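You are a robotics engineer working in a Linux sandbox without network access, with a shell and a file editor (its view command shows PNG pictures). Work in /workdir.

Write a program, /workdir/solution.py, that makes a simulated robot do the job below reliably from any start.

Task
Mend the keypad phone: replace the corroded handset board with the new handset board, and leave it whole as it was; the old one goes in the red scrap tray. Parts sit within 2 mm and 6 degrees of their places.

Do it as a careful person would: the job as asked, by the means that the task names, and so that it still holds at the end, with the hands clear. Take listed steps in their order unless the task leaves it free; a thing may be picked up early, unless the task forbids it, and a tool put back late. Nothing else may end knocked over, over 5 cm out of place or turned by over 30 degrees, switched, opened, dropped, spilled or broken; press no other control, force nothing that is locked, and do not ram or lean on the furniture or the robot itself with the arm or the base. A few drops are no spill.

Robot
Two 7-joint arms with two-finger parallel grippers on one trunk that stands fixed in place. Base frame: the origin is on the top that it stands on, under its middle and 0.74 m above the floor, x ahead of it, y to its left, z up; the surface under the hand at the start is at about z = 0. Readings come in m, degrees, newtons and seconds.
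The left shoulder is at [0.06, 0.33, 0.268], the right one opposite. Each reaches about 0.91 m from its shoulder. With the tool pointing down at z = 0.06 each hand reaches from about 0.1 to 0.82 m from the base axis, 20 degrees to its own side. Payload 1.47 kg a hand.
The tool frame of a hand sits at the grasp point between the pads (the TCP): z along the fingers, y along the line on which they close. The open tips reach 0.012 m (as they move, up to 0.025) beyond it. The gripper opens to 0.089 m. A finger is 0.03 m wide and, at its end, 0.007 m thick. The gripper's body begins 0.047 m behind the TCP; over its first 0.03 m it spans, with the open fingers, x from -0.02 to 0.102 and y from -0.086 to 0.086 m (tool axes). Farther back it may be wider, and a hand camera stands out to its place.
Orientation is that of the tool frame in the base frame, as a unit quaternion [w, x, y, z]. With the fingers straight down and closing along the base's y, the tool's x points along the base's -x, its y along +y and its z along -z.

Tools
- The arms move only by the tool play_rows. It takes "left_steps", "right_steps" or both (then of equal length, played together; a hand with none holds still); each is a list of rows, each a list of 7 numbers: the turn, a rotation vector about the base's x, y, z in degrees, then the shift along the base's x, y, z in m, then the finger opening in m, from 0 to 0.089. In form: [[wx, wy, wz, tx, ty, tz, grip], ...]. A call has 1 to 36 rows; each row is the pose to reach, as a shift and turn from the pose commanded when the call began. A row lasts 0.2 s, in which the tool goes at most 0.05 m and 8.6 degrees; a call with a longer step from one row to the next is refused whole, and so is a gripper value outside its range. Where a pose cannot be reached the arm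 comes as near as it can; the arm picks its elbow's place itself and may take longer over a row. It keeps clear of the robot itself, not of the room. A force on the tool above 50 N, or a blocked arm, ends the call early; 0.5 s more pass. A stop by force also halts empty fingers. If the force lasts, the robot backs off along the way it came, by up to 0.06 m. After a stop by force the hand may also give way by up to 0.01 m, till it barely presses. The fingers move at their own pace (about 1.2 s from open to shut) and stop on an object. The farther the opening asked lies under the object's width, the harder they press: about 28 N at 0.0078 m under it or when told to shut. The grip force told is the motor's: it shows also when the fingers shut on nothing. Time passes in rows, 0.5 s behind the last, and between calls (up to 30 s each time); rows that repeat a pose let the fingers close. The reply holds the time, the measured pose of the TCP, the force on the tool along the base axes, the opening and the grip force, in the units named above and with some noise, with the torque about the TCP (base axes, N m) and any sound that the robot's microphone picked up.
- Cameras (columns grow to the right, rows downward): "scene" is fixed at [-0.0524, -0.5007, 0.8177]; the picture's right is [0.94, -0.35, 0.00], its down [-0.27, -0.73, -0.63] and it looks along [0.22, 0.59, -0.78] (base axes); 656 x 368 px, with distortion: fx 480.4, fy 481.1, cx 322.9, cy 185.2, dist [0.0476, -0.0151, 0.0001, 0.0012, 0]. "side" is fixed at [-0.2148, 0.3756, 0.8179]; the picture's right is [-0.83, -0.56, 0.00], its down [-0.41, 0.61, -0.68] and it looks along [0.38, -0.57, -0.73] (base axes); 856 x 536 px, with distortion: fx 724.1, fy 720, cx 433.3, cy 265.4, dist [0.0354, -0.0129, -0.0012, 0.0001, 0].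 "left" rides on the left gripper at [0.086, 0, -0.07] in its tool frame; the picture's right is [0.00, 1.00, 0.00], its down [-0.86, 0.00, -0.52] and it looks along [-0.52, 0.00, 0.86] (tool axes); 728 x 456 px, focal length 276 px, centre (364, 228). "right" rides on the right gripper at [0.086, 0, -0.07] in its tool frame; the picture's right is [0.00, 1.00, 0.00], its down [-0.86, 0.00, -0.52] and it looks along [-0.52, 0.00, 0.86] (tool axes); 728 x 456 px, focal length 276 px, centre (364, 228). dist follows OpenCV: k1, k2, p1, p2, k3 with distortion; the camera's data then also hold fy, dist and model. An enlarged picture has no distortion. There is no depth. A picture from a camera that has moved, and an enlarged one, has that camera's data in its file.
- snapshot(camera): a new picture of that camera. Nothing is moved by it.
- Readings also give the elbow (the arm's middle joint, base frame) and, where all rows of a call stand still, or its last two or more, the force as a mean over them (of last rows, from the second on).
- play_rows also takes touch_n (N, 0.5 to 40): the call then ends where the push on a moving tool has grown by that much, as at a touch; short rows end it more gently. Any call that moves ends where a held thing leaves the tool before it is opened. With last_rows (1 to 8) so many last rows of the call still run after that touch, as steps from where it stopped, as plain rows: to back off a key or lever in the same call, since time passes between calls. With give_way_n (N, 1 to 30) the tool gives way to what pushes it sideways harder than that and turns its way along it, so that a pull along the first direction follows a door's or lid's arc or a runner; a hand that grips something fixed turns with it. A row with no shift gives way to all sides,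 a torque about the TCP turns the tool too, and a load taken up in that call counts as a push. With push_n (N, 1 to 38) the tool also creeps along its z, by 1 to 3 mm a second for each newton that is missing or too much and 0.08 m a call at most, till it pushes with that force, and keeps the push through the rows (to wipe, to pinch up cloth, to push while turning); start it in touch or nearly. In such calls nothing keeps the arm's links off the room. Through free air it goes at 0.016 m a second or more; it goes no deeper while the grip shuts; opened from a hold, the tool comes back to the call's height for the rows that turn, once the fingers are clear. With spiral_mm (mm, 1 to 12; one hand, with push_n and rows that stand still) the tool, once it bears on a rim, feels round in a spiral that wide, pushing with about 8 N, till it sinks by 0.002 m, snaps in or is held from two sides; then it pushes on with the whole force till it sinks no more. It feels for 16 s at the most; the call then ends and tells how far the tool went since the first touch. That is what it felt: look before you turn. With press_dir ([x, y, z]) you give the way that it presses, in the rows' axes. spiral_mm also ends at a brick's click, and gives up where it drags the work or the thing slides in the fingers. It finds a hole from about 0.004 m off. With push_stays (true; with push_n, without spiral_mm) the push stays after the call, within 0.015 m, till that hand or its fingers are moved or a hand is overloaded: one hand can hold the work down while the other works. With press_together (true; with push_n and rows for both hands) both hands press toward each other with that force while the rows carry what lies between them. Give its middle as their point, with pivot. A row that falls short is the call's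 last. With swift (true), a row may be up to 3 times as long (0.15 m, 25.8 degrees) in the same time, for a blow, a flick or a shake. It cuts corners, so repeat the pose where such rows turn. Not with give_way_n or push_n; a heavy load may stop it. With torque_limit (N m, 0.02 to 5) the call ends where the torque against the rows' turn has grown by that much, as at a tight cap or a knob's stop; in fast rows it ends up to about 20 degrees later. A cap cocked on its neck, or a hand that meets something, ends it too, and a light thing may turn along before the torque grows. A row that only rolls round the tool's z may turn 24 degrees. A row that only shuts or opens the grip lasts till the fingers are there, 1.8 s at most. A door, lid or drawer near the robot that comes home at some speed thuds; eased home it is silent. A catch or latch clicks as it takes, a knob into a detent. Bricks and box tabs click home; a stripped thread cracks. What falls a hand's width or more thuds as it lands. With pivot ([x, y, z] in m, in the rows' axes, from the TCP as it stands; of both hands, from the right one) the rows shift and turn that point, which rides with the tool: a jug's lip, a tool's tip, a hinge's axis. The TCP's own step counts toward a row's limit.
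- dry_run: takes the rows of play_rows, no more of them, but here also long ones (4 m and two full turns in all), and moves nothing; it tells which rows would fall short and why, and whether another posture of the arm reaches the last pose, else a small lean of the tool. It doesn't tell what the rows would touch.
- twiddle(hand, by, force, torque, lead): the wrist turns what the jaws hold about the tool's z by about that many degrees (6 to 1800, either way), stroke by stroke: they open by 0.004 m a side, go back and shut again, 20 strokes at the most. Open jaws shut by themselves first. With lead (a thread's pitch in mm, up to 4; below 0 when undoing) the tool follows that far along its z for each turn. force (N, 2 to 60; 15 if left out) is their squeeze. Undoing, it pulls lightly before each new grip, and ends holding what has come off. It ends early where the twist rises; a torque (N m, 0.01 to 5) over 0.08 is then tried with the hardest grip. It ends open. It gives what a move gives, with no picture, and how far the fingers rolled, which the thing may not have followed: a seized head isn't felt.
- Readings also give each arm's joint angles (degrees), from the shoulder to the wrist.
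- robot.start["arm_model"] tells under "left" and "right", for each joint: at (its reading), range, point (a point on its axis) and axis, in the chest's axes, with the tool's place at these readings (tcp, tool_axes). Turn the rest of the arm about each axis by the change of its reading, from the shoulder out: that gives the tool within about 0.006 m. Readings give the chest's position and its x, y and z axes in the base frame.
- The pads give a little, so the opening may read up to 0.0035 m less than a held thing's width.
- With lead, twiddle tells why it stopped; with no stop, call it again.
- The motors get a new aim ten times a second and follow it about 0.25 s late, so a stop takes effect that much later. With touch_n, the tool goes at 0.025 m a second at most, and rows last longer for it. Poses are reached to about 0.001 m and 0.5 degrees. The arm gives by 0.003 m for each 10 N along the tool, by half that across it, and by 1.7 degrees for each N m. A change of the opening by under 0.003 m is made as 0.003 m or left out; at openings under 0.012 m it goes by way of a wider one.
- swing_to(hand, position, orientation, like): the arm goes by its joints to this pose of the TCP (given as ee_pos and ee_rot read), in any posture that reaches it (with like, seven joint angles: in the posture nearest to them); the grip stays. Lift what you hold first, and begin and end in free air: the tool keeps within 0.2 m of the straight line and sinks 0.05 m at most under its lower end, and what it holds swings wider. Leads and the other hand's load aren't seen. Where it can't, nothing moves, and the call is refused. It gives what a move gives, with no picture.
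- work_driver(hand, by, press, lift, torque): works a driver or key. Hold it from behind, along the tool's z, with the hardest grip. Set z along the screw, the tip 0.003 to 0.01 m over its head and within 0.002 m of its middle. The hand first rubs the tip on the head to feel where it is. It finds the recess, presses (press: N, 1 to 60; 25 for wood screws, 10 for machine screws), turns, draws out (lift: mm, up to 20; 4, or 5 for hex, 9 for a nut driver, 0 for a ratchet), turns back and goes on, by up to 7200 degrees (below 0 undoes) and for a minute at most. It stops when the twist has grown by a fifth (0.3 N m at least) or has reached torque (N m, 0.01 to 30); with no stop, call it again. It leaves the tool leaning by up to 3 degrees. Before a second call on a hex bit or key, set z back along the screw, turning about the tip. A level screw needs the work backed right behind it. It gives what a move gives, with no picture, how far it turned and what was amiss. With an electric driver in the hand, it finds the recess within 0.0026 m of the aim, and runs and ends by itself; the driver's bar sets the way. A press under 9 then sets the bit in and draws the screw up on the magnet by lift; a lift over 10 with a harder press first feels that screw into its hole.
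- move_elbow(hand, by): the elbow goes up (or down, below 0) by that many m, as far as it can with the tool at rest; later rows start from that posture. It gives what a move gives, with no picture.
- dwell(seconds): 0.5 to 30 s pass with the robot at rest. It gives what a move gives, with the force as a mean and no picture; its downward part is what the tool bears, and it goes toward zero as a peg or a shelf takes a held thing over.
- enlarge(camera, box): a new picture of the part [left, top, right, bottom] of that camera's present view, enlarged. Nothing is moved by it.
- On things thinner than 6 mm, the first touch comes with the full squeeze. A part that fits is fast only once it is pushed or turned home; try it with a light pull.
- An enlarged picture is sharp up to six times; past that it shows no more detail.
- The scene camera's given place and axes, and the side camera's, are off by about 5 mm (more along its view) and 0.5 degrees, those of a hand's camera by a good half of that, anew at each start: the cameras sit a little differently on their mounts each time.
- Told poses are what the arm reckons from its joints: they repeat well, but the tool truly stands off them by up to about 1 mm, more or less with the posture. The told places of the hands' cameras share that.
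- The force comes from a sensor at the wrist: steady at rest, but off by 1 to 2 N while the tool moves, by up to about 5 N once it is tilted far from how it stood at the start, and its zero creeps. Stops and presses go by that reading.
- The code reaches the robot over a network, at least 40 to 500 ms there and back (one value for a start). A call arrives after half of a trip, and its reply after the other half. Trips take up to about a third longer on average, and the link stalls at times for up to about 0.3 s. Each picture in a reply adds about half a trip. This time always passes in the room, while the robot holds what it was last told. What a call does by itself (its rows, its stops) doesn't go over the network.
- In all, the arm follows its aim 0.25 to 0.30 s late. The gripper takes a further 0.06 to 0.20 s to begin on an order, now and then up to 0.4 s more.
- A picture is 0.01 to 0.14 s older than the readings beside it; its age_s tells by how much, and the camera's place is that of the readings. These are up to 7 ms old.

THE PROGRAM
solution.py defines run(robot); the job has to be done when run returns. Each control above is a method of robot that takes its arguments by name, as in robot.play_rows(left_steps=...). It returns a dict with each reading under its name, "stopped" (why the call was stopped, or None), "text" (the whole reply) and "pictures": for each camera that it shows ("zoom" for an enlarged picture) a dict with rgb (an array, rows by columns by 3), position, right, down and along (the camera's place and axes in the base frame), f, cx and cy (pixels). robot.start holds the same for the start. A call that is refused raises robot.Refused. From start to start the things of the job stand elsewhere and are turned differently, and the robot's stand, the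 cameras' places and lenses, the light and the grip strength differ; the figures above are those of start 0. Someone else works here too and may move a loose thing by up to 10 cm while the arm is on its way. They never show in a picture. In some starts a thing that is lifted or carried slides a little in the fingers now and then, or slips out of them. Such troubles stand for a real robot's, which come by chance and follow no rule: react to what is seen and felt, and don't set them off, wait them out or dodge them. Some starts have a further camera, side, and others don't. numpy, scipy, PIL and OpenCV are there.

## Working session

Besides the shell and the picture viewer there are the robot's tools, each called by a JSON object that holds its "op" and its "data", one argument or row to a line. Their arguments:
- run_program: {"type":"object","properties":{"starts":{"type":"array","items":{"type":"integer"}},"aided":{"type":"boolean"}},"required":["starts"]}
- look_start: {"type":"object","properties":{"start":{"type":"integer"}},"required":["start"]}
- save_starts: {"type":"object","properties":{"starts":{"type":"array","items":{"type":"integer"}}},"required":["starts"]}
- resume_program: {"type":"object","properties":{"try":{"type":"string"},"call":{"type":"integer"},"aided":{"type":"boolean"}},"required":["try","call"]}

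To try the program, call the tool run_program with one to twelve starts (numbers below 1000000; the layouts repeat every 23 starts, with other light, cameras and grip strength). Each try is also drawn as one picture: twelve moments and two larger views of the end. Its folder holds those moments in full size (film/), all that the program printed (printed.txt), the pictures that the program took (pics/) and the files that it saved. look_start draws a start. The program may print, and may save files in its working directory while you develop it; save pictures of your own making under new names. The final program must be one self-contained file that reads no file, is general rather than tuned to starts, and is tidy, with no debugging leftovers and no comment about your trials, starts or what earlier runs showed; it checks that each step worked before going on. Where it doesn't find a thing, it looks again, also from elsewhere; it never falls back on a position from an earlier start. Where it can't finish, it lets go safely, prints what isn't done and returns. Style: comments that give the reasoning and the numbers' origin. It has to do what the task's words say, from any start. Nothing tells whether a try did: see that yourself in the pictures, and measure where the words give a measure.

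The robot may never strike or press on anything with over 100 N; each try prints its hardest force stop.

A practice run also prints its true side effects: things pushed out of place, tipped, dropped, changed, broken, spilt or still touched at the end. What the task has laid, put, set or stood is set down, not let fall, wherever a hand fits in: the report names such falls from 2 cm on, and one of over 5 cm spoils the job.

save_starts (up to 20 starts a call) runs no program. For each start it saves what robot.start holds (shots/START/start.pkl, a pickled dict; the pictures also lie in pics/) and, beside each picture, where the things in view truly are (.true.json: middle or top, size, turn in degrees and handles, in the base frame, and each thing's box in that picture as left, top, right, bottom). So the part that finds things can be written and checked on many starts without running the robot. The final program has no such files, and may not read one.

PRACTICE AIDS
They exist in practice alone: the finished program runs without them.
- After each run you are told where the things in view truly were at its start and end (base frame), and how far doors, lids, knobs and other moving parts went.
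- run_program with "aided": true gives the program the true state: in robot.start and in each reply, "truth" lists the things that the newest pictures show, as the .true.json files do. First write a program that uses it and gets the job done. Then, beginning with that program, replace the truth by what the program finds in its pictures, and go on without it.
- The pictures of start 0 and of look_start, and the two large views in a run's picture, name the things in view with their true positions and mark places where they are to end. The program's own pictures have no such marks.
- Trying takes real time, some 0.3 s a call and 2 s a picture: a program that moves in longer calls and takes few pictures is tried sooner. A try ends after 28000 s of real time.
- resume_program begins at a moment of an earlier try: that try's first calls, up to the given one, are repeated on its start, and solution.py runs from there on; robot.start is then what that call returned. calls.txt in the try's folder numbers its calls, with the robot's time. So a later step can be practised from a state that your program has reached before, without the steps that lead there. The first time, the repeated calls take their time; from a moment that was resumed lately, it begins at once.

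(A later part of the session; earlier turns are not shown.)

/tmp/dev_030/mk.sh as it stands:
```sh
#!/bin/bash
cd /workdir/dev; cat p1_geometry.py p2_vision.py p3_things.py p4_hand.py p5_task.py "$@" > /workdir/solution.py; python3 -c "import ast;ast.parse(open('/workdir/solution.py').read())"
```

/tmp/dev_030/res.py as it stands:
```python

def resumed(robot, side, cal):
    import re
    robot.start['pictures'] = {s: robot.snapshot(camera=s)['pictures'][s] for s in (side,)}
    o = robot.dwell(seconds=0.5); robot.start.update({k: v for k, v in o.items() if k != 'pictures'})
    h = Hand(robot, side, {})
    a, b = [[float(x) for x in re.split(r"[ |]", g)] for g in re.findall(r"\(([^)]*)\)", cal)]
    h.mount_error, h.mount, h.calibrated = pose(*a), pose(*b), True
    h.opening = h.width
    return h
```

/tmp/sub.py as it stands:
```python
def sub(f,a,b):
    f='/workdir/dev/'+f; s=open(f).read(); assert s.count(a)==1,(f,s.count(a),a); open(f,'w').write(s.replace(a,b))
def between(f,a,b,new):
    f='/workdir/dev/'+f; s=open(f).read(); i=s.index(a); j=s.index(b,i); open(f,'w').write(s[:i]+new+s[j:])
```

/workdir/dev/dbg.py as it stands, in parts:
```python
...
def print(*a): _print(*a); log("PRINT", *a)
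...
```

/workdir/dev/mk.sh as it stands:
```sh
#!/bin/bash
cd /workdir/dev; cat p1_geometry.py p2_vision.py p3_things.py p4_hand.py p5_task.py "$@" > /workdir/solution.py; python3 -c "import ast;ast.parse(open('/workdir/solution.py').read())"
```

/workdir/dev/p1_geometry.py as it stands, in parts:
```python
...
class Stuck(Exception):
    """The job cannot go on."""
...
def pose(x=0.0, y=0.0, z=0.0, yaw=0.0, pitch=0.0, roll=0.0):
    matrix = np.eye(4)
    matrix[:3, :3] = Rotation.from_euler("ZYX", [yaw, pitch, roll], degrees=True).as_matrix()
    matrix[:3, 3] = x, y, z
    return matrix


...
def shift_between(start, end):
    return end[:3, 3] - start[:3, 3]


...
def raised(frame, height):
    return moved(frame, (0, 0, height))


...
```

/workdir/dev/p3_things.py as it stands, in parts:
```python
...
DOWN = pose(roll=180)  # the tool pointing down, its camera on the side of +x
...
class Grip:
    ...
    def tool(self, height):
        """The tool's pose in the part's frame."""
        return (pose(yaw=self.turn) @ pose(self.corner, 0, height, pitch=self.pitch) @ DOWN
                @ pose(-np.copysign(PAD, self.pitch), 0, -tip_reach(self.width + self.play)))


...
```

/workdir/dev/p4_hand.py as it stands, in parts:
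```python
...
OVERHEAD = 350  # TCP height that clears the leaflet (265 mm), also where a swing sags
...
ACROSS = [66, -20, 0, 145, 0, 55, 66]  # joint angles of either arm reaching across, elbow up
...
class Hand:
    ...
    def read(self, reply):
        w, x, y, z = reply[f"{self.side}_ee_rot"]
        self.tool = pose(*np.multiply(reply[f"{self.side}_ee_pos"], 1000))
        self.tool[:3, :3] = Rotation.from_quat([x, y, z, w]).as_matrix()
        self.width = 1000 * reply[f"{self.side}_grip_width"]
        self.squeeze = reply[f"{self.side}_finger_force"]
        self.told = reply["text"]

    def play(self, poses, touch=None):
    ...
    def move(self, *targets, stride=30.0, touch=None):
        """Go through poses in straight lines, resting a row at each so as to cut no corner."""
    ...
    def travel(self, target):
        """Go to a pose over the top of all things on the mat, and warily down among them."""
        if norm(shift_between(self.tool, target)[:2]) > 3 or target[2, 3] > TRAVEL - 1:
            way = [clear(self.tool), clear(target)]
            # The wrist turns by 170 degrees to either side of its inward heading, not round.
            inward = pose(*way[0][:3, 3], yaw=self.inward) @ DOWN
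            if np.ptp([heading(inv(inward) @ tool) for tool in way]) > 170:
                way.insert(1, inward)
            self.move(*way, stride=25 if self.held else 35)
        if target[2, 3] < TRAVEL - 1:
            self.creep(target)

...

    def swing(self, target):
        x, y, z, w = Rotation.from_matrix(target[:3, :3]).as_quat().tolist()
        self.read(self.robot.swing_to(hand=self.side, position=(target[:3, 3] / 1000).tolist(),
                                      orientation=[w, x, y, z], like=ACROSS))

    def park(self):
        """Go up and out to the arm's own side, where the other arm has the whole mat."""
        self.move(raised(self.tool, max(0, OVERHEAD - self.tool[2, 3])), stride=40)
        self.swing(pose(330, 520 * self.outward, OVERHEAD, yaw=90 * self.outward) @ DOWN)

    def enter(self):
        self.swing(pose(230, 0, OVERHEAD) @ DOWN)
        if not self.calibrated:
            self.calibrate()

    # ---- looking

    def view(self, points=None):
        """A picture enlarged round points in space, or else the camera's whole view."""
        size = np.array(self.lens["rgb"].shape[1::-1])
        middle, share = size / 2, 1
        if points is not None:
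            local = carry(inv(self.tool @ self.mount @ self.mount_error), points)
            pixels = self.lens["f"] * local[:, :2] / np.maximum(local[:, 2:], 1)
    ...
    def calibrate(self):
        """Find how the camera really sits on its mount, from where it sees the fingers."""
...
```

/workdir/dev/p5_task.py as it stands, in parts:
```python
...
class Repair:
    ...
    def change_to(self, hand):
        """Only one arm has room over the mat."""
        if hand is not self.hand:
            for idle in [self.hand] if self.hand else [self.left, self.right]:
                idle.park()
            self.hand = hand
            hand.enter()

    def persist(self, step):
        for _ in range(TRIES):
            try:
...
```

{"op": "resume_program", "data": {
  "try": "030_start35",
  "call": 95
}}

```text
start 35: the program ran to its end; ended at 349 s after 73 calls; force stops 0; side effects: none; picture: runs/037_start35/film.png
truly, at the start (base frame, m): new handset board middle [0.092, -0.117, 0.015], turned -102.0 degrees; keypad middle [0.163, 0.0, 0.031], turned -90.0 degrees; small display middle [0.211, 0.0, 0.029], turned -90.0 degrees; front cover middle [0.19, 0.0, 0.029], turned -90.0 degrees; scrap top [0.245, -0.2, 0.006], turned -79.0 degrees; leaflet middle [0.463, -0.102, 0.133], turned -85.0 degrees; red scrap tray middle [0.245, -0.2, 0.015], turned -79.0 degrees; washer middle [0.247, -0.447, 0.015], turned -90.0 degrees; washer middle [0.247, -0.492, 0.015], turned -90.0 degrees; cream cover rest middle [0.185, 0.185, 0.008], turned -90.0 degrees; clamp jaw middle [0.18, -0.451, 0.015], turned -90.0 degrees; purple board rest middle [0.084, -0.155, 0.008], turned -102.0 degrees; clamp jaw middle [0.12, -0.451, 0.015],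 turned -90.0 degrees; thumb nut middle [0.247, -0.56, 0.014], turned -90.0 degrees; grey clamp rest middle [0.185, -0.515, 0.008], turned -90.0 degrees
truly, at the end (base frame, m): new handset board middle [0.092, -0.117, 0.015], turned -102.0 degrees; keypad middle [0.161, 0.18, 0.01], turned -90.0 degrees; small display middle [0.249, 0.18, 0.009], turned -90.0 degrees; receiver capsule middle [0.205, 0.185, 0.009], turned -89.0 degrees; front cover middle [0.216, 0.238, 0.01], turned -90.0 degrees; corroded handset board middle [0.19, 0.0, 0.027], turned -90.0 degrees; scrap top [0.245, -0.2, 0.006], turned -79.0 degrees; cream cover rest middle [0.185, 0.185, 0.008], turned -90.0 degrees; mended orange phone middle [0.15, 0.465, 0.008], turned -90.0 degrees; purple board rest middle [0.084, -0.155, 0.008], turned -102.0 degrees; brown return box right front ear middle [0.271, 0.631, 0.002], turned to -0.0 degrees (shut 90.0, open 0.0); leaflet middle [0.463, -0.102, 0.133], turned -85.0 degrees; red scrap tray middle [0.245, -0.2, 0.015], turned -79.0 degrees; brown return box inner wall middle [0.15, 0.577, 0.002], turned to -0.0 degrees (shut 90.0, open 0.0); brown return box wall top middle [0.15, 0.605, 0.002], turned to -0.0 degrees (shut 90.0, open 0.0); brown return box front wall middle [0.15, 0.632, 0.002], turned to -0.0 degrees (shut 90.0, open 0.0)
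truly, parts that move: brown return box right front ear turns from 90 (shut) to 0 (open) degrees: -0 at the start, -0 to -0 on the way, -0 at the end; brown return box inner wall turns from 90 (shut) to 0 (open) degrees: -0 at the start, -0 to -0 on the way, -0 at the end; brown return box wall top turns from 90 (shut) to 0 (open) degrees: -0 at the start, -0 to -0 on the way, -0 at the end; brown return box front wall turns from 90 (shut) to 0 (open) degrees: -0 at the start, -0 to -0 on the way, -0 at the end; brown return box right side turns from 90 (shut) to 0 (open) degrees: 0 at the start, 0 to 0 on the way, 0 at the end
Trying another grip: the receiver capsule does not show between the fingers.
done
```

```bash
cd /workdir; grep "#" runs/037_start35/log.txt | sed -e 's/F \[.* J/J/' -e 's/^ *//' -e 's/\.[0-9][0-9]//g' | awk '{k=$0; sub(/.*J/,"",k); if (k!=l) print; l=k}' | head -48; sed -n 1,28p dev/kin.py
```

```text
#0 t190 r (217 115 73|-0 -0 0) J [60, 14, 11, 127, -4, 39, 74]
#0 t190 l (330 519 350|90 0 0) J [24, -42, -39, 122, -25, 92, 82]
#0 t190 r (217 115 73|-0 -0 0) J [60, 14, 11, 127, -4, 39, 74]
#1 t192 r (174 184 190|0 0 -0) J [64, 13, 14, 107, -4, 60, 80]
#3 t195 r (217 115 76|0 0 -0) J [59, 14, 12, 127, -4, 39, 74]
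#5 t200 r (173 184 189|0 -0 -0) J [64, 13, 15, 108, -4, 60, 80]
#7 t203 r (206 114 190|0 0 0) J [58, 2, 13, 121, -1, 57, 72]
#9 t207 r (199 -7 110|69 -0 0) J [58, -12, 8, 151, 3, 41, -5]
#11 t210 r (235 75 65|26 -0 -0) J [57, 10, 9, 135, -4, 34, 43]
#12 t212 r (235 75 61|26 -0 -0) J [57, 11, 9, 135, -4, 34, 43]
#13 t220 r (235 74 40|26 -0 -0) J [61, 14, 6, 136, -4, 30, 43]
#14 t225 r (235 75 27|26 -1 0) J [61, 16, 5, 136, -4, 28, 44]
#16 t231 r (199 154 66|90 -1 -0) J [57, 20, 17, 121, -9, 39, -10]
#17 t234 r (199 125 65|90 -66 0) J [7, 59, 48, 155, -22, -60, -50]
#18 t237 r (199 126 43|89 -66 0) J [9, 63, 44, 152, -23, -62, -52]
#19 t239 r (199 126 40|89 -66 0) J [10, 64, 44, 152, -23, -62, -52]
#21 t243 r (199 126 65|89 -65 -0) J [8, 59, 47, 155, -21, -60, -50]
#22 t246 r (199 145 66|90 0 0) J [62, 19, 11, 122, -6, 40, -12]
#24 t251 r (174 184 190|0 0 0) J [73, 13, 4, 107, -1, 60, 78]
#26 t255 r (167 63 110|69 -0 0) J [67, -2, 8, 140, 0, 41, 5]
#28 t258 r (199 151 65|90 -0 -0) J [70, 19, 4, 122, -2, 38, -15]
#29 t259 r (198 150 61|90 -1 -0) J [70, 19, 4, 123, -2, 37, -14]
#30 t267 r (198 150 39|90 -1 0) J [69, 22, 5, 122, -2, 34, -15]
#31 t269 r (198 150 38|89 -1 -0) J [70, 22, 4, 123, -3, 34, -14]
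#33 t273 r (199 153 66|89 -0 0) J [69, 19, 5, 121, -2, 39, -15]
#34 t276 r (200 126 66|90 -65 -0) J [-4, 72, 60, 156, -10, -56, -72]
#35 t278 r (199 126 42|89 -66 0) J [-3, 77, 55, 154, -14, -56, -73]
#38 t285 r (199 125 66|89 -66 0) J [-4, 72, 59, 156, -11, -56, -71]
#39 t288 r (200 145 66|90 -0 -0) J [74, 18, -1, 122, 0, 39, -17]
#41 t291 r (200 145 66|89 0 0) J [74, 19, -1, 122, 1, 40, -17]
#43 t293 r (199 141 65|90 -0 -0) J [74, 18, -1, 123, 0, 38, -17]
#44 t295 r (199 140 45|90 -0 -0) J [74, 20, -1, 124, 0, 36, -16]
#45 t298 r (199 141 38|90 0 0) J [74, 21, 0, 124, 0, 35, -18]
#48 t305 r (199 140 66|90 0 0) J [73, 18, 0, 123, 0, 39, -18]
#49 t307 r (199 140 66|90 0 0) J [73, 18, 0, 123, 0, 39, -17]
#51 t309 r (199 137 66|90 11 -0) J [78, 24, -3, 112, -3, 55, -14]
#52 t311 r (199 135 47|90 11 -0) J [78, 26, -3, 112, -3, 53, -14]
#53 t313 r (199 136 47|90 11 -0) J [77, 26, -3, 112, -3, 53, -14]
#54 t315 r (200 136 47|90 12 -0) J [77, 26, -3, 112, -3, 54, -14]
#55 t317 r (199 136 47|90 11 0) J [77, 26, -2, 112, -2, 53, -14]
#56 t320 r (199 135 41|90 12 -0) J [77, 27, -2, 112, -3, 53, -14]
#59 t325 r (199 136 47|90 12 -0) J [77, 26, -2, 112, -3, 54, -14]
#60 t327 r (199 135 66|90 12 -0) J [77, 24, -2, 112, -3, 56, -14]
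#62 t332 r (200 186 65|-0 11 -2) J [82, 29, -12, 105, 20, 54, 58]
#64 t334 r (198 186 45|-0 11 -2) J [81, 31, -11, 106, 21, 52, 57]
#65 t339 r (198 185 35|-0 11 -2) J [81, 32, -11, 106, 21, 51, 57]
#67 t344 r (198 185 66|-0 11 -2) J [82, 29, -11, 105, 19, 54, 59]
#68 t346 r (173 184 189|-0 0 -0) J [90, 13, -14, 107, 4, 60, 75]
import numpy as np,pickle
from scipy.spatial.transform import Rotation as Rot
from scipy.optimize import least_squares
st=pickle.load(open('/workdir/shots/0/start.pkl','rb'))
def fk(side,q,pts=False):
    m=st['arm_model'][side]; R=np.eye(3); t=np.zeros(3); P=[]
    for a,p,ax,qi in zip(m['at'],m['point'],m['axis'],q):
        p=np.array(p); ax=np.array(ax)/np.linalg.norm(ax)
        P.append(R@p+t+[0,0,0.268])
        r=Rot.from_rotvec(ax*np.radians(qi-a)).as_matrix()
        t=t+R@(p-r@p); R=R@r
    pos=R@np.array(m['tcp'])+t+[0,0,0.268]; ori=R@np.array(m['tool_axes']).T
    return (pos,ori,np.array(P)) if pts else (pos,ori)
def ik(side,p,yaw,q0,w=1e-3):
    Rt=Rot.from_euler('z',yaw,degrees=True).as_matrix()@np.diag([-1,1,-1.])
    rg=np.array(st['arm_model'][side]['range'])
    def f(q):
        a,b=fk(side,q)
        return np.r_[(a-p)*1000,Rot.from_matrix(b@Rt.T).as_rotvec(degrees=True)*3,w*(q-q0)]
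    s=least_squares(f,np.clip(q0,rg[:,0]+1,rg[:,1]-1),bounds=(rg[:,0],rg[:,1]))
    return s.x,np.linalg.norm(s.fun[:6])
if __name__=='__main__':
    np.set_printoptions(precision=3,suppress=True,linewidth=150)
    for yaw in(0,180):
      for p in [(0.19,0,0.05),(0.125,0.14,0.04),(0.185,0.215,0.03),(0.047,-0.147,0.037),(0.114,-0.145,0.037),(0.056,-0.118,0.037),(0.1,-0.2,0.037),(0.05,-0.2,0.037)]:
        az=np.degrees(np.arctan2(p[1]+0.33,p[0]-0.06))
        q,e=ik('right',np.array(p),yaw,np.array([az,-20,0,150,0,50,az-180+(180 if yaw else 0)]),0.01)
        print(yaw,p,q.round(0),round(e,2),fk('right',q,True)[2][3])
```

```bash
cd /workdir; cat > /tmp/e.py <<'E'
exec(open('/tmp/sub.py').read())
sub('p4_hand.py','''        self.told = reply["text"]
''','''        self.joints = reply[f"{self.side}_joint angles"]
        self.told = reply["text"]
''')
sub('p4_hand.py','''        if norm(shift_between(self.tool, target)[:2]) > 3 or''','''        if abs(self.joints[4]) > 70:  # a steep lean has flipped the wrist, which locks the arm
            self.enter()
        if norm(shift_between(self.tool, target)[:2]) > 3 or''')
between('p4_hand.py','    def swing(self','    # ---- looking','''    def swing(self, target):
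        """Rise, and go by the joints to a pose up there, in the posture for reaching across."""
        with suppress(Mishap):
            self.move(raised(self.tool, max(0, OVERHEAD - self.tool[2, 3])), stride=40)
        x, y, z, w = Rotation.from_matrix(target[:3, :3]).as_quat().tolist()
        self.read(self.robot.swing_to(hand=self.side, position=(target[:3, 3] / 1000).tolist(),
                                      orientation=[w, x, y, z], like=ACROSS))

    def park(self):
        """Go out to the arm's own side, where the other arm has the whole mat."""
        self.swing(pose(330, 520 * self.outward, OVERHEAD, yaw=90 * self.outward) @ DOWN)

    def enter(self):
        self.swing(pose(230, 0, OVERHEAD) @ DOWN)

''')
sub('p5_task.py','''            hand.enter()
''','''            hand.enter()
        if not hand.calibrated:
            hand.calibrate()
''')
E
python3 /tmp/e.py; cat > dev/r2.py <<'E'
def run(robot):
    h = resumed(robot, "right", "(0 0 0|0 0 0) (86.2 0 -70.3|90 0 -31.1)")
    print(h.J)
    try: h.travel(pose(250, 180, 66) @ DOWN); print(h.J); h.travel(pose(239, 0, 66) @ DOWN); print(h.J)
    except (Mishap, robot.Refused) as m: print(m)
E
dev/mk.sh dbg.py res.py r2.py
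```

```text
(no output)
```

{"op": "resume_program", "data": {
  "try": "035_start4",
  "call": 291
}}

```text
start 4: the program ran to its end; ended at 575 s after 5 calls; force stops 1, the hardest at 56 N; side effects: none; picture: runs/038_start4/film.png
truly, at the start (base frame, m): new handset board middle [0.114, -0.145, 0.015], turned -90.0 degrees; keypad middle [0.163, 0.0, 0.031], turned -90.0 degrees; small display middle [0.211, 0.0, 0.029], turned -90.0 degrees; front cover middle [0.19, 0.0, 0.029], turned -90.0 degrees; scrap top [0.261, -0.216, 0.006], turned -89.0 degrees; leaflet middle [0.501, 0.066, 0.133], turned -82.0 degrees; red scrap tray middle [0.261, -0.216, 0.015], turned -89.0 degrees; washer middle [0.247, -0.447, 0.015], turned -90.0 degrees; cream cover rest middle [0.185, 0.185, 0.008], turned -90.0 degrees; washer middle [0.247, -0.492, 0.015], turned -90.0 degrees; purple board rest middle [0.114, -0.183, 0.008], turned -90.0 degrees; thumb nut middle [0.247, -0.56, 0.014], turned -90.0 degrees
truly, at the end (base frame, m): new handset board middle [0.19, 0.0, 0.027], turned -90.0 degrees; keypad middle [0.162, 0.18, 0.01], turned -90.0 degrees; small display middle [0.25, 0.182, 0.009], turned -90.0 degrees; receiver capsule middle [0.239, 0.015, 0.03], turned 89.0 degrees; front cover middle [0.218, 0.239, 0.01], turned -90.0 degrees; corroded handset board middle [0.262, -0.217, 0.007], turned -179.0 degrees; scrap top [0.261, -0.216, 0.006], turned -89.0 degrees; cream cover rest middle [0.185, 0.185, 0.008], turned -90.0 degrees; leaflet middle [0.501, 0.066, 0.133], turned -82.0 degrees; red scrap tray middle [0.261, -0.216, 0.015], turned -89.0 degrees; purple board rest middle [0.114, -0.183, 0.008], turned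 -90.0 degrees; brown return box right front ear middle [0.271, 0.631, 0.002], turned to -0.0 degrees (shut 90.0, open 0.0); mended orange phone middle [0.15, 0.465, 0.008], turned -90.0 degrees; brown return box inner wall middle [0.15, 0.577, 0.002], turned to -0.0 degrees (shut 90.0, open 0.0); brown return box wall top middle [0.15, 0.605, 0.002], turned to -0.0 degrees (shut 90.0, open 0.0); brown return box front wall middle [0.15, 0.632, 0.002], turned to -0.0 degrees (shut 90.0, open 0.0)
truly, parts that move: brown return box right front ear turns from 90 (shut) to 0 (open) degrees: -0 at the start, -0 to -0 on the way, -0 at the end; brown return box inner wall turns from 90 (shut) to 0 (open) degrees: -0 at the start, -0 to -0 on the way, -0 at the end; brown return box wall top turns from 90 (shut) to 0 (open) degrees: -0 at the start, -0 to -0 on the way, -0 at the end; brown return box front wall turns from 90 (shut) to 0 (open) degrees: -0 at the start, -0 to -0 on the way, -0 at the end
[118.4, 60.6, -83.4, 122.7, -111.8, -68.8, 175.7]
the right hand cannot reach there
```

```bash
cd /workdir; cut -c1-330 runs/038_start4/log.txt
```

```text
      #0 t571 r (239.40 3.80 67.20|5.50 -0.84 0.76) F [-0.5, 0.1, 0.5] w40.1 0.1  J [118, 61, -83, 123, -112, -69, 176]
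PRINT [118.4, 60.6, -83.4, 122.7, -111.8, -68.8, 175.7]
 > swing (230.00 0.00 350.00|0.00 0.00 180.00) 
      #1 t572 r (239.40 3.80 67.20|5.50 -0.84 0.76) F [-0.6, 0.2, 0.5] w40.1 0.0  right hand out of reach, approached as far as the arm can: row 1 (row 1: the arm would meet the robot's body; short by 0.035 m and 0.0 degrees) J [118, 61, -83, 123, -112, -69, 176]
      #2 t574 r (250.50 48.80 57.50|3.91 -2.45 11.06) F [-0.3, 3.3, 1.6] w47.1 0.1 stopped (right hand): the force on the tool passed its limit at 56 N (the readings are fro stops so far: 1, the hardest at 56 N J [115, 55, -78, 123, -103, -62, 172]
    J [115.3, 55.2, -78.2, 123.4, -102.8, -61.5, 171.7]
      #3 t575 r (250.50 61.50 65.70|3.47 -2.49 10.03) F [-0.1, -0.1, 0.5] w40.5 0.1  right hand out of reach, approached as far as the arm can: row 3 (row 3: the arm would meet the robot's body; short by 0.019 m and 2.0 degrees) stops so far: 1, the hardest at 56 N J [116, 62, -82, 119, -101, -68, 176]
PRINT the right hand cannot reach there
```

```bash
cd /workdir; cat > /tmp/e.py <<'E'
exec(open('/tmp/sub.py').read())
sub('p4_hand.py','''        with suppress(Mishap):
            self.move(raised(self.tool, max(0, OVERHEAD - self.tool[2, 3])), stride=40)
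''','''        self.move(raised(self.tool, max(0, OVERHEAD - self.tool[2, 3])), stride=40)
''')
sub('p4_hand.py','''like=ACROSS))
''','''like=ACROSS))
        if norm(shift_between(self.tool, target)) > 8:
            raise Stuck(f"the {self.side} arm was stopped on its way")
''')
E
python3 /tmp/e.py; dev/mk.sh dbg.py res.py r2.py; sed -n 560,580p runs/035_start4/log.txt | cut -c1-90
```

```text
   > settle (216.66 92.54 40.34|90.22 -46.98 179.77) 
   > lower (216.67 96.38 34.85|90.22 -46.98 179.77) 
      #275 t543 r (216.70 96.40 34.60|89.74 -46.75 0.20) F [0.0, -0.2, 0.0] w10.4 0.0 stop
    misfit 0.61 -0.95
    look v276 receiver capsule (216.70 103.89 5.38|0.02 -0.14 32.36) q 1.0 4
    misfit 0.61 -0.95
      #277 t545 r (216.90 96.20 34.40|89.74 -46.75 0.20) F [-0.2, 0.0, 0.0] w6.1 28.1 
      #278 t548 r (217.00 96.30 40.10|89.74 -46.75 0.20) F [-0.4, 0.4, -0.5] w6.1 26.8 
      #279 t550 r (217.40 113.90 66.80|89.68 -11.78 -0.05) F [-0.8, -0.4, 0.2] w6.1 27.1 
    misfit 1.13 1.04
    look v280 receiver capsule (218.03 103.86 40.11|-0.16 0.44 -2.49) q 0.89 4
    grip (-0.21 8.63 26.92|89.97 -14.16 -0.58)
 > seat (239.82 1.07 27.48|0.06 0.00 0.00) 
 > bring_over (239.82 1.07 27.48|0.06 0.00 0.00) 
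      #281 t553 r (238.30 9.50 65.70|89.94 -14.30 -0.16) F [-0.5, -0.3, 0.3] w6.1 26.7 
    misfit 0.80 -0.51
    look v282 receiver capsule (239.02 0.54 38.22|0.14 0.38 -0.13) q 0.91 4
    grip (-0.26 8.73 27.17|89.95 -14.27 -0.72)
      #283 t555 r (239.10 10.50 60.70|90.16 -14.54 -0.59) F [-0.2, 0.0, 0.4] w6.1 27.0 
   > settle (239.55 9.80 60.65|90.02 -14.27 179.28) 
      #284 t557 r (239.40 9.90 60.70|90.10 -14.29 -0.83) F [-0.3, 0.0, 0.8] w6.1 28.0 
```

{"op": "resume_program", "data": {
  "try": "035_start4",
  "call": 280
}}

```text
start 4: the program ran to its end; ended at 565 s after 6 calls; force stops 0; side effects: none; picture: runs/039_start4/film.png
truly, at the start (base frame, m): new handset board middle [0.114, -0.145, 0.015], turned -90.0 degrees; keypad middle [0.163, 0.0, 0.031], turned -90.0 degrees; small display middle [0.211, 0.0, 0.029], turned -90.0 degrees; front cover middle [0.19, 0.0, 0.029], turned -90.0 degrees; scrap top [0.261, -0.216, 0.006], turned -89.0 degrees; leaflet middle [0.501, 0.066, 0.133], turned -82.0 degrees; red scrap tray middle [0.261, -0.216, 0.015], turned -89.0 degrees; washer middle [0.247, -0.447, 0.015], turned -90.0 degrees; cream cover rest middle [0.185, 0.185, 0.008], turned -90.0 degrees; washer middle [0.247, -0.492, 0.015], turned -90.0 degrees; purple board rest middle [0.114, -0.183, 0.008], turned -90.0 degrees; thumb nut middle [0.247, -0.56, 0.014], turned -90.0 degrees
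truly, at the end (base frame, m): new handset board middle [0.19, 0.0, 0.027], turned -90.0 degrees; keypad middle [0.162, 0.18, 0.01], turned -90.0 degrees; small display middle [0.25, 0.182, 0.009], turned -90.0 degrees; receiver capsule middle [0.208, 0.084, 0.004], turned -168.0 degrees; front cover middle [0.218, 0.239, 0.01], turned -90.0 degrees; corroded handset board middle [0.262, -0.217, 0.007], turned -179.0 degrees; scrap top [0.261, -0.216, 0.006], turned -89.0 degrees; cream cover rest middle [0.185, 0.185, 0.008], turned -90.0 degrees; red scrap tray middle [0.261, -0.216, 0.015], turned -89.0 degrees; purple board rest middle [0.114, -0.183, 0.008], turned -90.0 degrees; leaflet middle [0.501, 0.066, 0.133], turned -82.0 degrees; brown return box right front ear middle [0.271, 0.631, 0.002], turned to -0.0 degrees (shut 90.0, open 0.0); mended orange phone middle [0.15, 0.465, 0.008], turned -90.0 degrees; brown return box inner wall middle [0.15, 0.577, 0.002], turned to -0.0 degrees (shut 90.0, open 0.0); brown return box wall top middle [0.15, 0.605, 0.002], turned to -0.0 degrees (shut 90.0, open 0.0); brown return box front wall middle [0.15, 0.632, 0.002], turned to -0.0 degrees (shut 90.0, open 0.0)
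truly, parts that move: brown return box right front ear turns from 90 (shut) to 0 (open) degrees: -0 at the start, -0 to -0 on the way, -0 at the end; brown return box inner wall turns from 90 (shut) to 0 (open) degrees: -0 at the start, -0 to -0 on the way, -0 at the end; brown return box wall top turns from 90 (shut) to 0 (open) degrees: -0 at the start, -0 to -0 on the way, -0 at the end; brown return box front wall turns from 90 (shut) to 0 (open) degrees: -0 at the start, -0 to -0 on the way, -0 at the end; brown return box right side turns from 90 (shut) to 0 (open) degrees: 0 at the start, 0 to 0 on the way, 0 at the end
[104.7, 40.8, -54.2, 107.5, -125.4, -48.4, 112.7]
[64.3, 26.4, 5.9, 110.1, -4.1, 43.7, 72.5]
[56.4, -0.1, 5.0, 147.8, 0.0, 32.5, 61.4]
```

```bash
cd /workdir; cut -c1-330 runs/039_start4/log.txt
```

```text
      #0 t552 r (217.10 113.70 66.50|89.68 -11.78 -0.05) F [-0.9, -0.3, 0.3] w6.1 26.9  J [105, 41, -54, 108, -125, -48, 113]
PRINT [104.7, 40.8, -54.2, 107.5, -125.4, -48.4, 112.7]
 > swing (230.00 0.00 350.00|0.00 0.00 180.00) 
      #1 t555 r (216.70 113.70 349.80|89.69 -11.86 -0.13) F [-0.5, 0.0, 0.3] w6.1 0.1  J [107, 34, -71, 70, -139, -88, 134]
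      #2 t559 r (230.40 -1.00 350.70|-0.11 0.11 0.23) F [-0.7, -0.2, 0.6] w6.1 0.1  J [62, -21, 0, 118, 0, 83, 62]
    J [62.0, -20.8, 0.4, 117.6, 0.3, 83.2, 62.4]
      #3 t563 r (249.40 180.80 65.60|0.00 -0.23 -0.11) F [-0.1, -0.2, 0.9] w6.1 0.0  J [64, 26, 6, 110, -4, 44, 72]
PRINT [64.3, 26.4, 5.9, 110.1, -4.1, 43.7, 72.5]
      #4 t565 r (239.80 0.00 65.80|-0.00 0.11 -0.23) F [-0.7, -0.2, 0.9] w6.1 0.1  J [56, 0, 5, 148, 0, 32, 61]
PRINT [56.4, -0.1, 5.0, 147.8, 0.0, 32.5, 61.4]
```

```bash
cd /workdir; sed -i 's/^NDROP, NSTEP, PARTS = .*/NDROP, NSTEP, PARTS = 2, 1, [COVER]/' dev/drop.py; dev/mk.sh dbg.py drop.py
```

```text
(no output)
```

{"op": "run_program", "data": {
  "starts": [3,10,11,12,13]
}}

```text
start 3: the program ran to its end; ended at 169 s after 89 calls; force stops 0; side effects: none; picture: runs/040_start3/film.png
truly, at the start (base frame, m): new handset board middle [0.095, -0.132, 0.015], turned -100.0 degrees; keypad middle [0.163, 0.0, 0.031], turned -90.0 degrees; small display middle [0.211, 0.0, 0.029], turned -90.0 degrees; front cover middle [0.19, 0.0, 0.029], turned -90.0 degrees; scrap top [0.258, -0.142, 0.006], turned -64.0 degrees; leaflet middle [0.486, 0.099, 0.133], turned -88.0 degrees; red scrap tray middle [0.258, -0.142, 0.015], turned -64.0 degrees; cream cover rest middle [0.185, 0.185, 0.008], turned -90.0 degrees; washer middle [0.247, -0.447, 0.015], turned -90.0 degrees; clamp jaw middle [0.18, -0.451, 0.015], turned -90.0 degrees; purple board rest middle [0.089, -0.169, 0.008], turned -100.0 degrees
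truly, at the end (base frame, m): new handset board middle [0.095, -0.132, 0.015], turned -100.0 degrees; keypad middle [0.163, 0.0, 0.031], turned -90.0 degrees; small display middle [0.211, 0.0, 0.029], turned -90.0 degrees; front cover middle [0.216, 0.238, 0.01], turned -90.0 degrees; corroded handset board middle [0.19, 0.0, 0.027], turned -90.0 degrees; scrap top [0.258, -0.142, 0.006], turned -64.0 degrees; cream cover rest middle [0.185, 0.185, 0.008], turned -90.0 degrees; mended orange phone middle [0.15, 0.465, 0.008], turned -90.0 degrees; leaflet middle [0.486, 0.099, 0.133], turned -88.0 degrees; brown return box inner wall middle [0.15, 0.577, 0.002], turned to -0.0 degrees (shut 90.0, open 0.0); brown return box right front ear middle [0.271, 0.631, 0.002], turned to -0.0 degrees (shut 90.0, open 0.0); brown return box wall top middle [0.15, 0.605, 0.002], turned to -0.0 degrees (shut 90.0, open 0.0); red scrap tray middle [0.258, -0.142, 0.015], turned -64.0 degrees; brown return box front wall middle [0.15, 0.632, 0.002], turned to -0.0 degrees (shut 90.0, open 0.0); leaflet middle [0.469, 0.8, 0.133], turned -90.0 degrees; brown return box right side middle [0.271, 0.731, 0.002], turned to 0.0 degrees (shut 90.0, open 0.0)
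truly, parts that move: brown return box right front ear turns from 90 (shut) to 0 (open) degrees: -0 at the start, -0 to -0 on the way, -0 at the end; brown return box inner wall turns from 90 (shut) to 0 (open) degrees: -0 at the start, -0 to -0 on the way, -0 at the end; brown return box wall top turns from 90 (shut) to 0 (open) degrees: -0 at the start, -0 to -0 on the way, -0 at the end; brown return box front wall turns from 90 (shut) to 0 (open) degrees: -0 at the start, -0 to -0 on the way, -0 at the end; brown return box right side turns from 90 (shut) to 0 (open) degrees: 0 at the start, 0 to 0 on the way, 0 at the end

start 10: the program ran to its end; ended at 290 s after 128 calls; force stops 0; side effects: none; picture: runs/040_start10/film.png
truly, at the start (base frame, m): new handset board middle [0.052, -0.146, 0.015], turned -92.0 degrees; keypad middle [0.163, 0.0, 0.031], turned -90.0 degrees; small display middle [0.211, 0.0, 0.029], turned -90.0 degrees; front cover middle [0.19, 0.0, 0.029], turned -90.0 degrees; scrap top [0.268, -0.143, 0.006], turned -102.0 degrees; leaflet middle [0.459, -0.096, 0.133], turned -95.0 degrees; red scrap tray middle [0.268, -0.143, 0.015], turned -102.0 degrees; cream cover rest middle [0.185, 0.185, 0.008], turned -90.0 degrees; washer middle [0.247, -0.447, 0.015], turned -90.0 degrees; clamp jaw middle [0.18, -0.451, 0.015], turned -90.0 degrees
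truly, at the end (base frame, m): new handset board middle [0.052, -0.146, 0.015], turned -92.0 degrees; keypad middle [0.163, 0.0, 0.031], turned -90.0 degrees; small display middle [0.211, 0.0, 0.029], turned -90.0 degrees; receiver capsule middle [0.239, 0.0, 0.029], turned -90.0 degrees; front cover middle [0.216, 0.238, 0.01], turned -90.0 degrees; corroded handset board middle [0.19, 0.0, 0.027], turned -90.0 degrees; scrap top [0.268, -0.143, 0.006], turned -102.0 degrees; cream cover rest middle [0.185, 0.185, 0.008], turned -90.0 degrees; mended orange phone middle [0.15, 0.465, 0.008], turned -90.0 degrees; brown return box inner wall middle [0.15, 0.577, 0.002], turned to -0.0 degrees (shut 90.0, open 0.0); brown return box right front ear middle [0.271, 0.631, 0.002], turned to -0.0 degrees (shut 90.0, open 0.0); brown return box wall top middle [0.15, 0.605, 0.002], turned to -0.0 degrees (shut 90.0, open 0.0); red scrap tray middle [0.268, -0.143, 0.015], turned -102.0 degrees; brown return box front wall middle [0.15, 0.632, 0.002], turned to -0.0 degrees (shut 90.0, open 0.0); leaflet middle [0.459, -0.096, 0.133], turned -95.0 degrees; leaflet middle [0.469, 0.8, 0.133], turned -90.0 degrees
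truly, parts that move: brown return box right front ear turns from 90 (shut) to 0 (open) degrees: -0 at the start, -0 to -0 on the way, -0 at the end; brown return box inner wall turns from 90 (shut) to 0 (open) degrees: -0 at the start, -0 to -0 on the way, -0 at the end; brown return box wall top turns from 90 (shut) to 0 (open) degrees: -0 at the start, -0 to -0 on the way, -0 at the end; brown return box front wall turns from 90 (shut) to 0 (open) degrees: -0 at the start, -0 to -0 on the way, -0 at the end; brown return box right side turns from 90 (shut) to 0 (open) degrees: 0 at the start, 0 to 0 on the way, 0 at the end

start 11: the program ran to its end; ended at 105 s after 54 calls; force stops 0; side effects: none; picture: runs/040_start11/film.png
truly, at the start (base frame, m): new handset board middle [0.079, -0.15, 0.015], turned -94.0 degrees; keypad middle [0.163, 0.0, 0.031], turned -90.0 degrees; small display middle [0.211, 0.0, 0.029], turned -90.0 degrees; front cover middle [0.19, 0.0, 0.029], turned -90.0 degrees; scrap top [0.248, -0.181, 0.006], turned -88.0 degrees; leaflet middle [0.474, 0.015, 0.133], turned -83.0 degrees; red scrap tray middle [0.248, -0.181, 0.015], turned -88.0 degrees; clamp jaw middle [0.18, -0.451, 0.015], turned -90.0 degrees; thumb nut middle [0.247, -0.56, 0.014], turned -90.0 degrees; cream cover rest middle [0.185, 0.185, 0.008], turned -90.0 degrees; grey clamp rest middle [0.185, -0.515, 0.008], turned -90.0 degrees; leaflet middle [0.469, -0.74, 0.133], turned -90.0 degrees
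truly, at the end (base frame, m): new handset board middle [0.079, -0.15, 0.015], turned -94.0 degrees; keypad middle [0.163, 0.0, 0.031], turned -90.0 degrees; small display middle [0.212, 0.0, 0.029], turned -90.0 degrees; receiver capsule middle [0.239, 0.0, 0.029], turned -90.0 degrees; front cover middle [0.198, 0.031, 0.024], turned -91.0 degrees; corroded handset board middle [0.19, 0.0, 0.027], turned -90.0 degrees; scrap top [0.248, -0.181, 0.006], turned -88.0 degrees; cream cover rest middle [0.185, 0.185, 0.008], turned -90.0 degrees; red scrap tray middle [0.248, -0.181, 0.015], turned -88.0 degrees; purple board rest middle [0.076, -0.188, 0.008], turned -94.0 degrees; leaflet middle [0.474, 0.015, 0.133], turned -83.0 degrees; leaflet middle [0.469, 0.8, 0.133], turned -90.0 degrees
truly, parts that move: brown return box inner wall turns from 90 (shut) to 0 (open) degrees: -0 at the start, -0 to -0 on the way, -0 at the end
RESULT FAIL take off the front cover no grip takes the front cover

start 12: the program ran to its end; ended at 268 s after 145 calls; force stops 0; side effects: none; picture: runs/040_start12/film.png
truly, at the start (base frame, m): new handset board middle [0.092, -0.117, 0.015], turned -102.0 degrees; keypad middle [0.163, 0.0, 0.031], turned -90.0 degrees; small display middle [0.211, 0.0, 0.029], turned -90.0 degrees; front cover middle [0.19, 0.0, 0.029], turned -90.0 degrees; scrap top [0.245, -0.2, 0.006], turned -79.0 degrees; leaflet middle [0.463, -0.102, 0.133], turned -85.0 degrees; red scrap tray middle [0.245, -0.2, 0.015], turned -79.0 degrees; washer middle [0.247, -0.447, 0.015], turned -90.0 degrees; washer middle [0.247, -0.492, 0.015], turned -90.0 degrees; cream cover rest middle [0.185, 0.185, 0.008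], turned -90.0 degrees; clamp jaw middle [0.18, -0.451, 0.015], turned -90.0 degrees; thumb nut middle [0.247, -0.56, 0.014], turned -90.0 degrees; grey clamp rest middle [0.185, -0.515, 0.008], turned -90.0 degrees; clamp jaw middle [0.12, -0.451, 0.015], turned -90.0 degrees; cleaned circuit board middle [0.185, -0.545, 0.015], turned -90.0 degrees; purple board rest middle [0.084, -0.155, 0.008], turned -102.0 degrees
truly, at the end (base frame, m): new handset board middle [0.092, -0.117, 0.015], turned -102.0 degrees; keypad middle [0.163, 0.0, 0.031], turned -90.0 degrees; small display middle [0.211, 0.0, 0.029], turned -90.0 degrees; receiver capsule middle [0.239, 0.0, 0.029], turned -90.0 degrees; front cover middle [0.194, 0.075, 0.008], turned -84.0 degrees; corroded handset board middle [0.19, 0.0, 0.027], turned -90.0 degrees; scrap top [0.245, -0.2, 0.006], turned -79.0 degrees; cream cover rest middle [0.185, 0.185, 0.008], turned -90.0 degrees; purple board rest middle [0.084, -0.155, 0.008], turned -102.0 degrees; red scrap tray middle [0.245, -0.2, 0.015], turned -79.0 degrees; leaflet middle [0.463, -0.102, 0.133], turned -85.0 degrees; leaflet middle [0.469, 0.8, 0.133], turned -90.0 degrees
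truly, parts that move: brown return box inner wall turns from 90 (shut) to 0 (open) degrees: -0 at the start, -0 to -0 on the way, -0 at the end; brown return box wall top turns from 90 (shut) to 0 (open) degrees: -0 at the start, -0 to -0 on the way, -0 at the end; brown return box front wall turns from 90 (shut) to 0 (open) degrees: -0 at the start, -0 to -0 on the way, -0 at the end
RESULT FAIL take off the front cover no grip takes the front cover

start 13: the program ran to its end; ended at 171 s after 90 calls; force stops 0; side effects: none; picture: runs/040_start13/film.png
truly, at the start (base frame, m): new handset board middle [0.077, -0.13, 0.015], turned -105.0 degrees; keypad middle [0.163, 0.0, 0.031], turned -90.0 degrees; small display middle [0.211, 0.0, 0.029], turned -90.0 degrees; front cover middle [0.19, 0.0, 0.029], turned -90.0 degrees; scrap top [0.241, -0.185, 0.006], turned -103.0 degrees; leaflet middle [0.478, 0.077, 0.133], turned -89.0 degrees; washer middle [0.247, -0.447, 0.015], turned -90.0 degrees; washer middle [0.247, -0.492, 0.015], turned -90.0 degrees; cream cover rest middle [0.185, 0.185, 0.008], turned -90.0 degrees; thumb nut middle [0.247, -0.56, 0.014], turned -90.0 degrees; clamp jaw middle [0.18, -0.451, 0.015], turned -90.0 degrees; red scrap tray middle [0.241, -0.185, 0.015], turned -103.0 degrees; grey clamp rest middle [0.185, -0.515, 0.008], turned -90.0 degrees; leaflet middle [0.469, -0.74, 0.133], turned -90.0 degrees
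truly, at the end (base frame, m): new handset board middle [0.077, -0.13, 0.015], turned -105.0 degrees; keypad middle [0.163, 0.0, 0.031], turned -90.0 degrees; small display middle [0.212, 0.0, 0.029], turned -90.0 degrees; receiver capsule middle [0.239, 0.0, 0.029], turned -90.0 degrees; front cover middle [0.217, 0.238, 0.01], turned -90.0 degrees; corroded handset board middle [0.19, 0.0, 0.027], turned -90.0 degrees; scrap top [0.241, -0.185, 0.006], turned -103.0 degrees; cream cover rest middle [0.185, 0.185, 0.008], turned -90.0 degrees; mended orange phone middle [0.15, 0.465, 0.008], turned -90.0 degrees; leaflet middle [0.478, 0.077, 0.133], turned -89.0 degrees; brown return box inner wall middle [0.15, 0.577, 0.002], turned to -0.0 degrees (shut 90.0, open 0.0); brown return box right front ear middle [0.271, 0.631, 0.002], turned to -0.0 degrees (shut 90.0, open 0.0); leaflet middle [0.469, 0.8, 0.133], turned -90.0 degrees; red scrap tray middle [0.241, -0.185, 0.015], turned -103.0 degrees; purple board rest middle [0.067, -0.167, 0.008], turned -105.0 degrees; brown return box left front ear middle [0.029, 0.631, 0.002], turned to -0.0 degrees (shut 90.0, open 0.0)
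truly, parts that move: brown return box right front ear turns from 90 (shut) to 0 (open) degrees: -0 at the start, -0 to -0 on the way, -0 at the end; brown return box inner wall turns from 90 (shut) to 0 (open) degrees: -0 at the start, -0 to -0 on the way, -0 at the end; brown return box wall top turns from 90 (shut) to 0 (open) degrees: -0 at the start, -0 to -0 on the way, -0 at the end; brown return box front wall turns from 90 (shut) to 0 (open) degrees: -0 at the start, -0 to -0 on the way, -0 at the end; brown return box left front ear turns from 90 (shut) to 0 (open) degrees: -0 at the start, -0 to -0 on the way, -0 at the end
```

```bash
cd /workdir; for d in runs/040_*; do echo == $d; grep "DROP\|> clasp\|RESULT\|PRINT" $d/log.txt | sed -e 's/\.[0-9][0-9]//g' -e 's/front cover//' -e 's/PRINT Trying another grip://' | cut -c1-80 | paste -sd' ' | cut -c1-1500; done
```

```text
== runs/040_start10
 > clasp  (189 0 26|0 0 0) G(t0 c15 p0 w48)  DROP  (201 95 65|0 -0 179) PRINT Trying again: the  was let go on purpose.  > clasp  (198 86 6|2 0 0) G(t0 c15 p0 w48)  DROP  (200 108 66|2 0 -179) PRINT Trying again: the  was let go on purpose.  > clasp  (200 91 5|3 -0 7) G(t0 c15 p0 w48)   the fingers do not get down round the .  > clasp  (200 92 5|3 -0 7) G(t90 c15 p0 w12)   the fingers do not get down round the .  > clasp  (200 92 5|3 -0 7) G(t-90 c15 p0 w12)   the fingers do not get down round the .  > clasp  (200 91 5|3 -0 6) G(t0 c0 p12 w48)   the fingers do not get down round the .  > clasp  (200 91 5|3 -0 7) G(t0 c0 p-12 w48)  RESULT ok take off the 
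== runs/040_start11
 > clasp  (190 0 26|-0 0 0) G(t0 c15 p0 w48)  DROP  (195 48 66|-0 0 -179) PRINT Trying again: the  was let go on purpose.  > clasp  (197 29 21|-1 -0 -36) G(t-90 c15 p0 w12)   the fingers do not get down round the . PRINT RESULT FAIL take off the  no grip takes the front cover
== runs/040_start12
 > clasp  (190 0 26|0 0 0) G(t0 c15 p0 w48)  DROP  (198 71 65|0 0 179) PRINT Trying again: the  was let go on purpose.  > clasp  (193 75 5|5 -0 -7) G(t0 c15 p0 w48)   the fingers do not get down round the .  > clasp  (193 75 5|5 -0 -7) G(t90 c15 p0 w12)   the fingers do not get down round the .  > clasp  (193 75 5|5 -0 -7) G(t-90 c15 p0 w12)   the fingers do not get down round the .  > clasp  (193 75 5|5 -0 -7) G(t0 c0 p12 w48)   the fingers do not get down round the .  > clasp  (194 75 5|5 -0 -7) G(t0 c0 p-12 w48)   the fingers do not get down round the .  > clasp  (193 75 5|5 -0 -7) G(t0 c0 p-30 w48)   the fingers do not get down round the .  > clasp  (193 75 5|5 -0 -7) G(t0 c40 p12 w48)   the fingers do not get down round the .  > clasp  (193 75 5|5 -0 -7) G(t0 c40 p-12 w48)   the fingers do not get down round the .  > clasp  (193 75 5|5 -0 -7) G(t0 c40 p-30 w48)   the fingers do not get down round the .  > clasp  (193 75 5|5 -0 -7) G(t0 c-40 p12 w48)   the fingers do not get down round the .  > clasp  (193 75 5|5 -0 -7) G(t0 c-40 p-12 w48)   the fingers do not get down round the .  > clasp  (193 75 5|5 -0 -7) G(t0 c-40 p-30 w48)   the fingers do not get down round the . PRINT RESULT FAIL take off the  no grip takes the front cover
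== runs/040_start13
 > clasp  (190 -0 25|-0 0 0) G(t0 c15 p0 w48)  DROP  (196 47 66|0 0 -179) PRINT Trying again: the  was let go on purpose.  > clasp  (182 11 29|6 -0 -11) G(t0 c15 p0 w48)  DROP  (193 79 66|5 0 179) PRINT Trying again: the  was let go on purpose.  > clasp  (186 65 6|8 1 -8) G(t0 c15 p0 w48)  RESULT ok take off the 
== runs/040_start3
 > clasp  (189 -0 25|-0 0 0) G(t0 c15 p0 w48)  DROP  (198 71 65|-0 -0 179) PRINT Trying again: the  was let go on purpose.  > clasp  (194 60 6|2 0 -10) G(t0 c15 p0 w48)  DROP  (208 171 66|2 -0 179) PRINT Trying again: the  was let go on purpose.  > clasp  (208 160 10|-0 -0 -8) G(t0 c15 p0 w48)  RESULT ok take off the 
```

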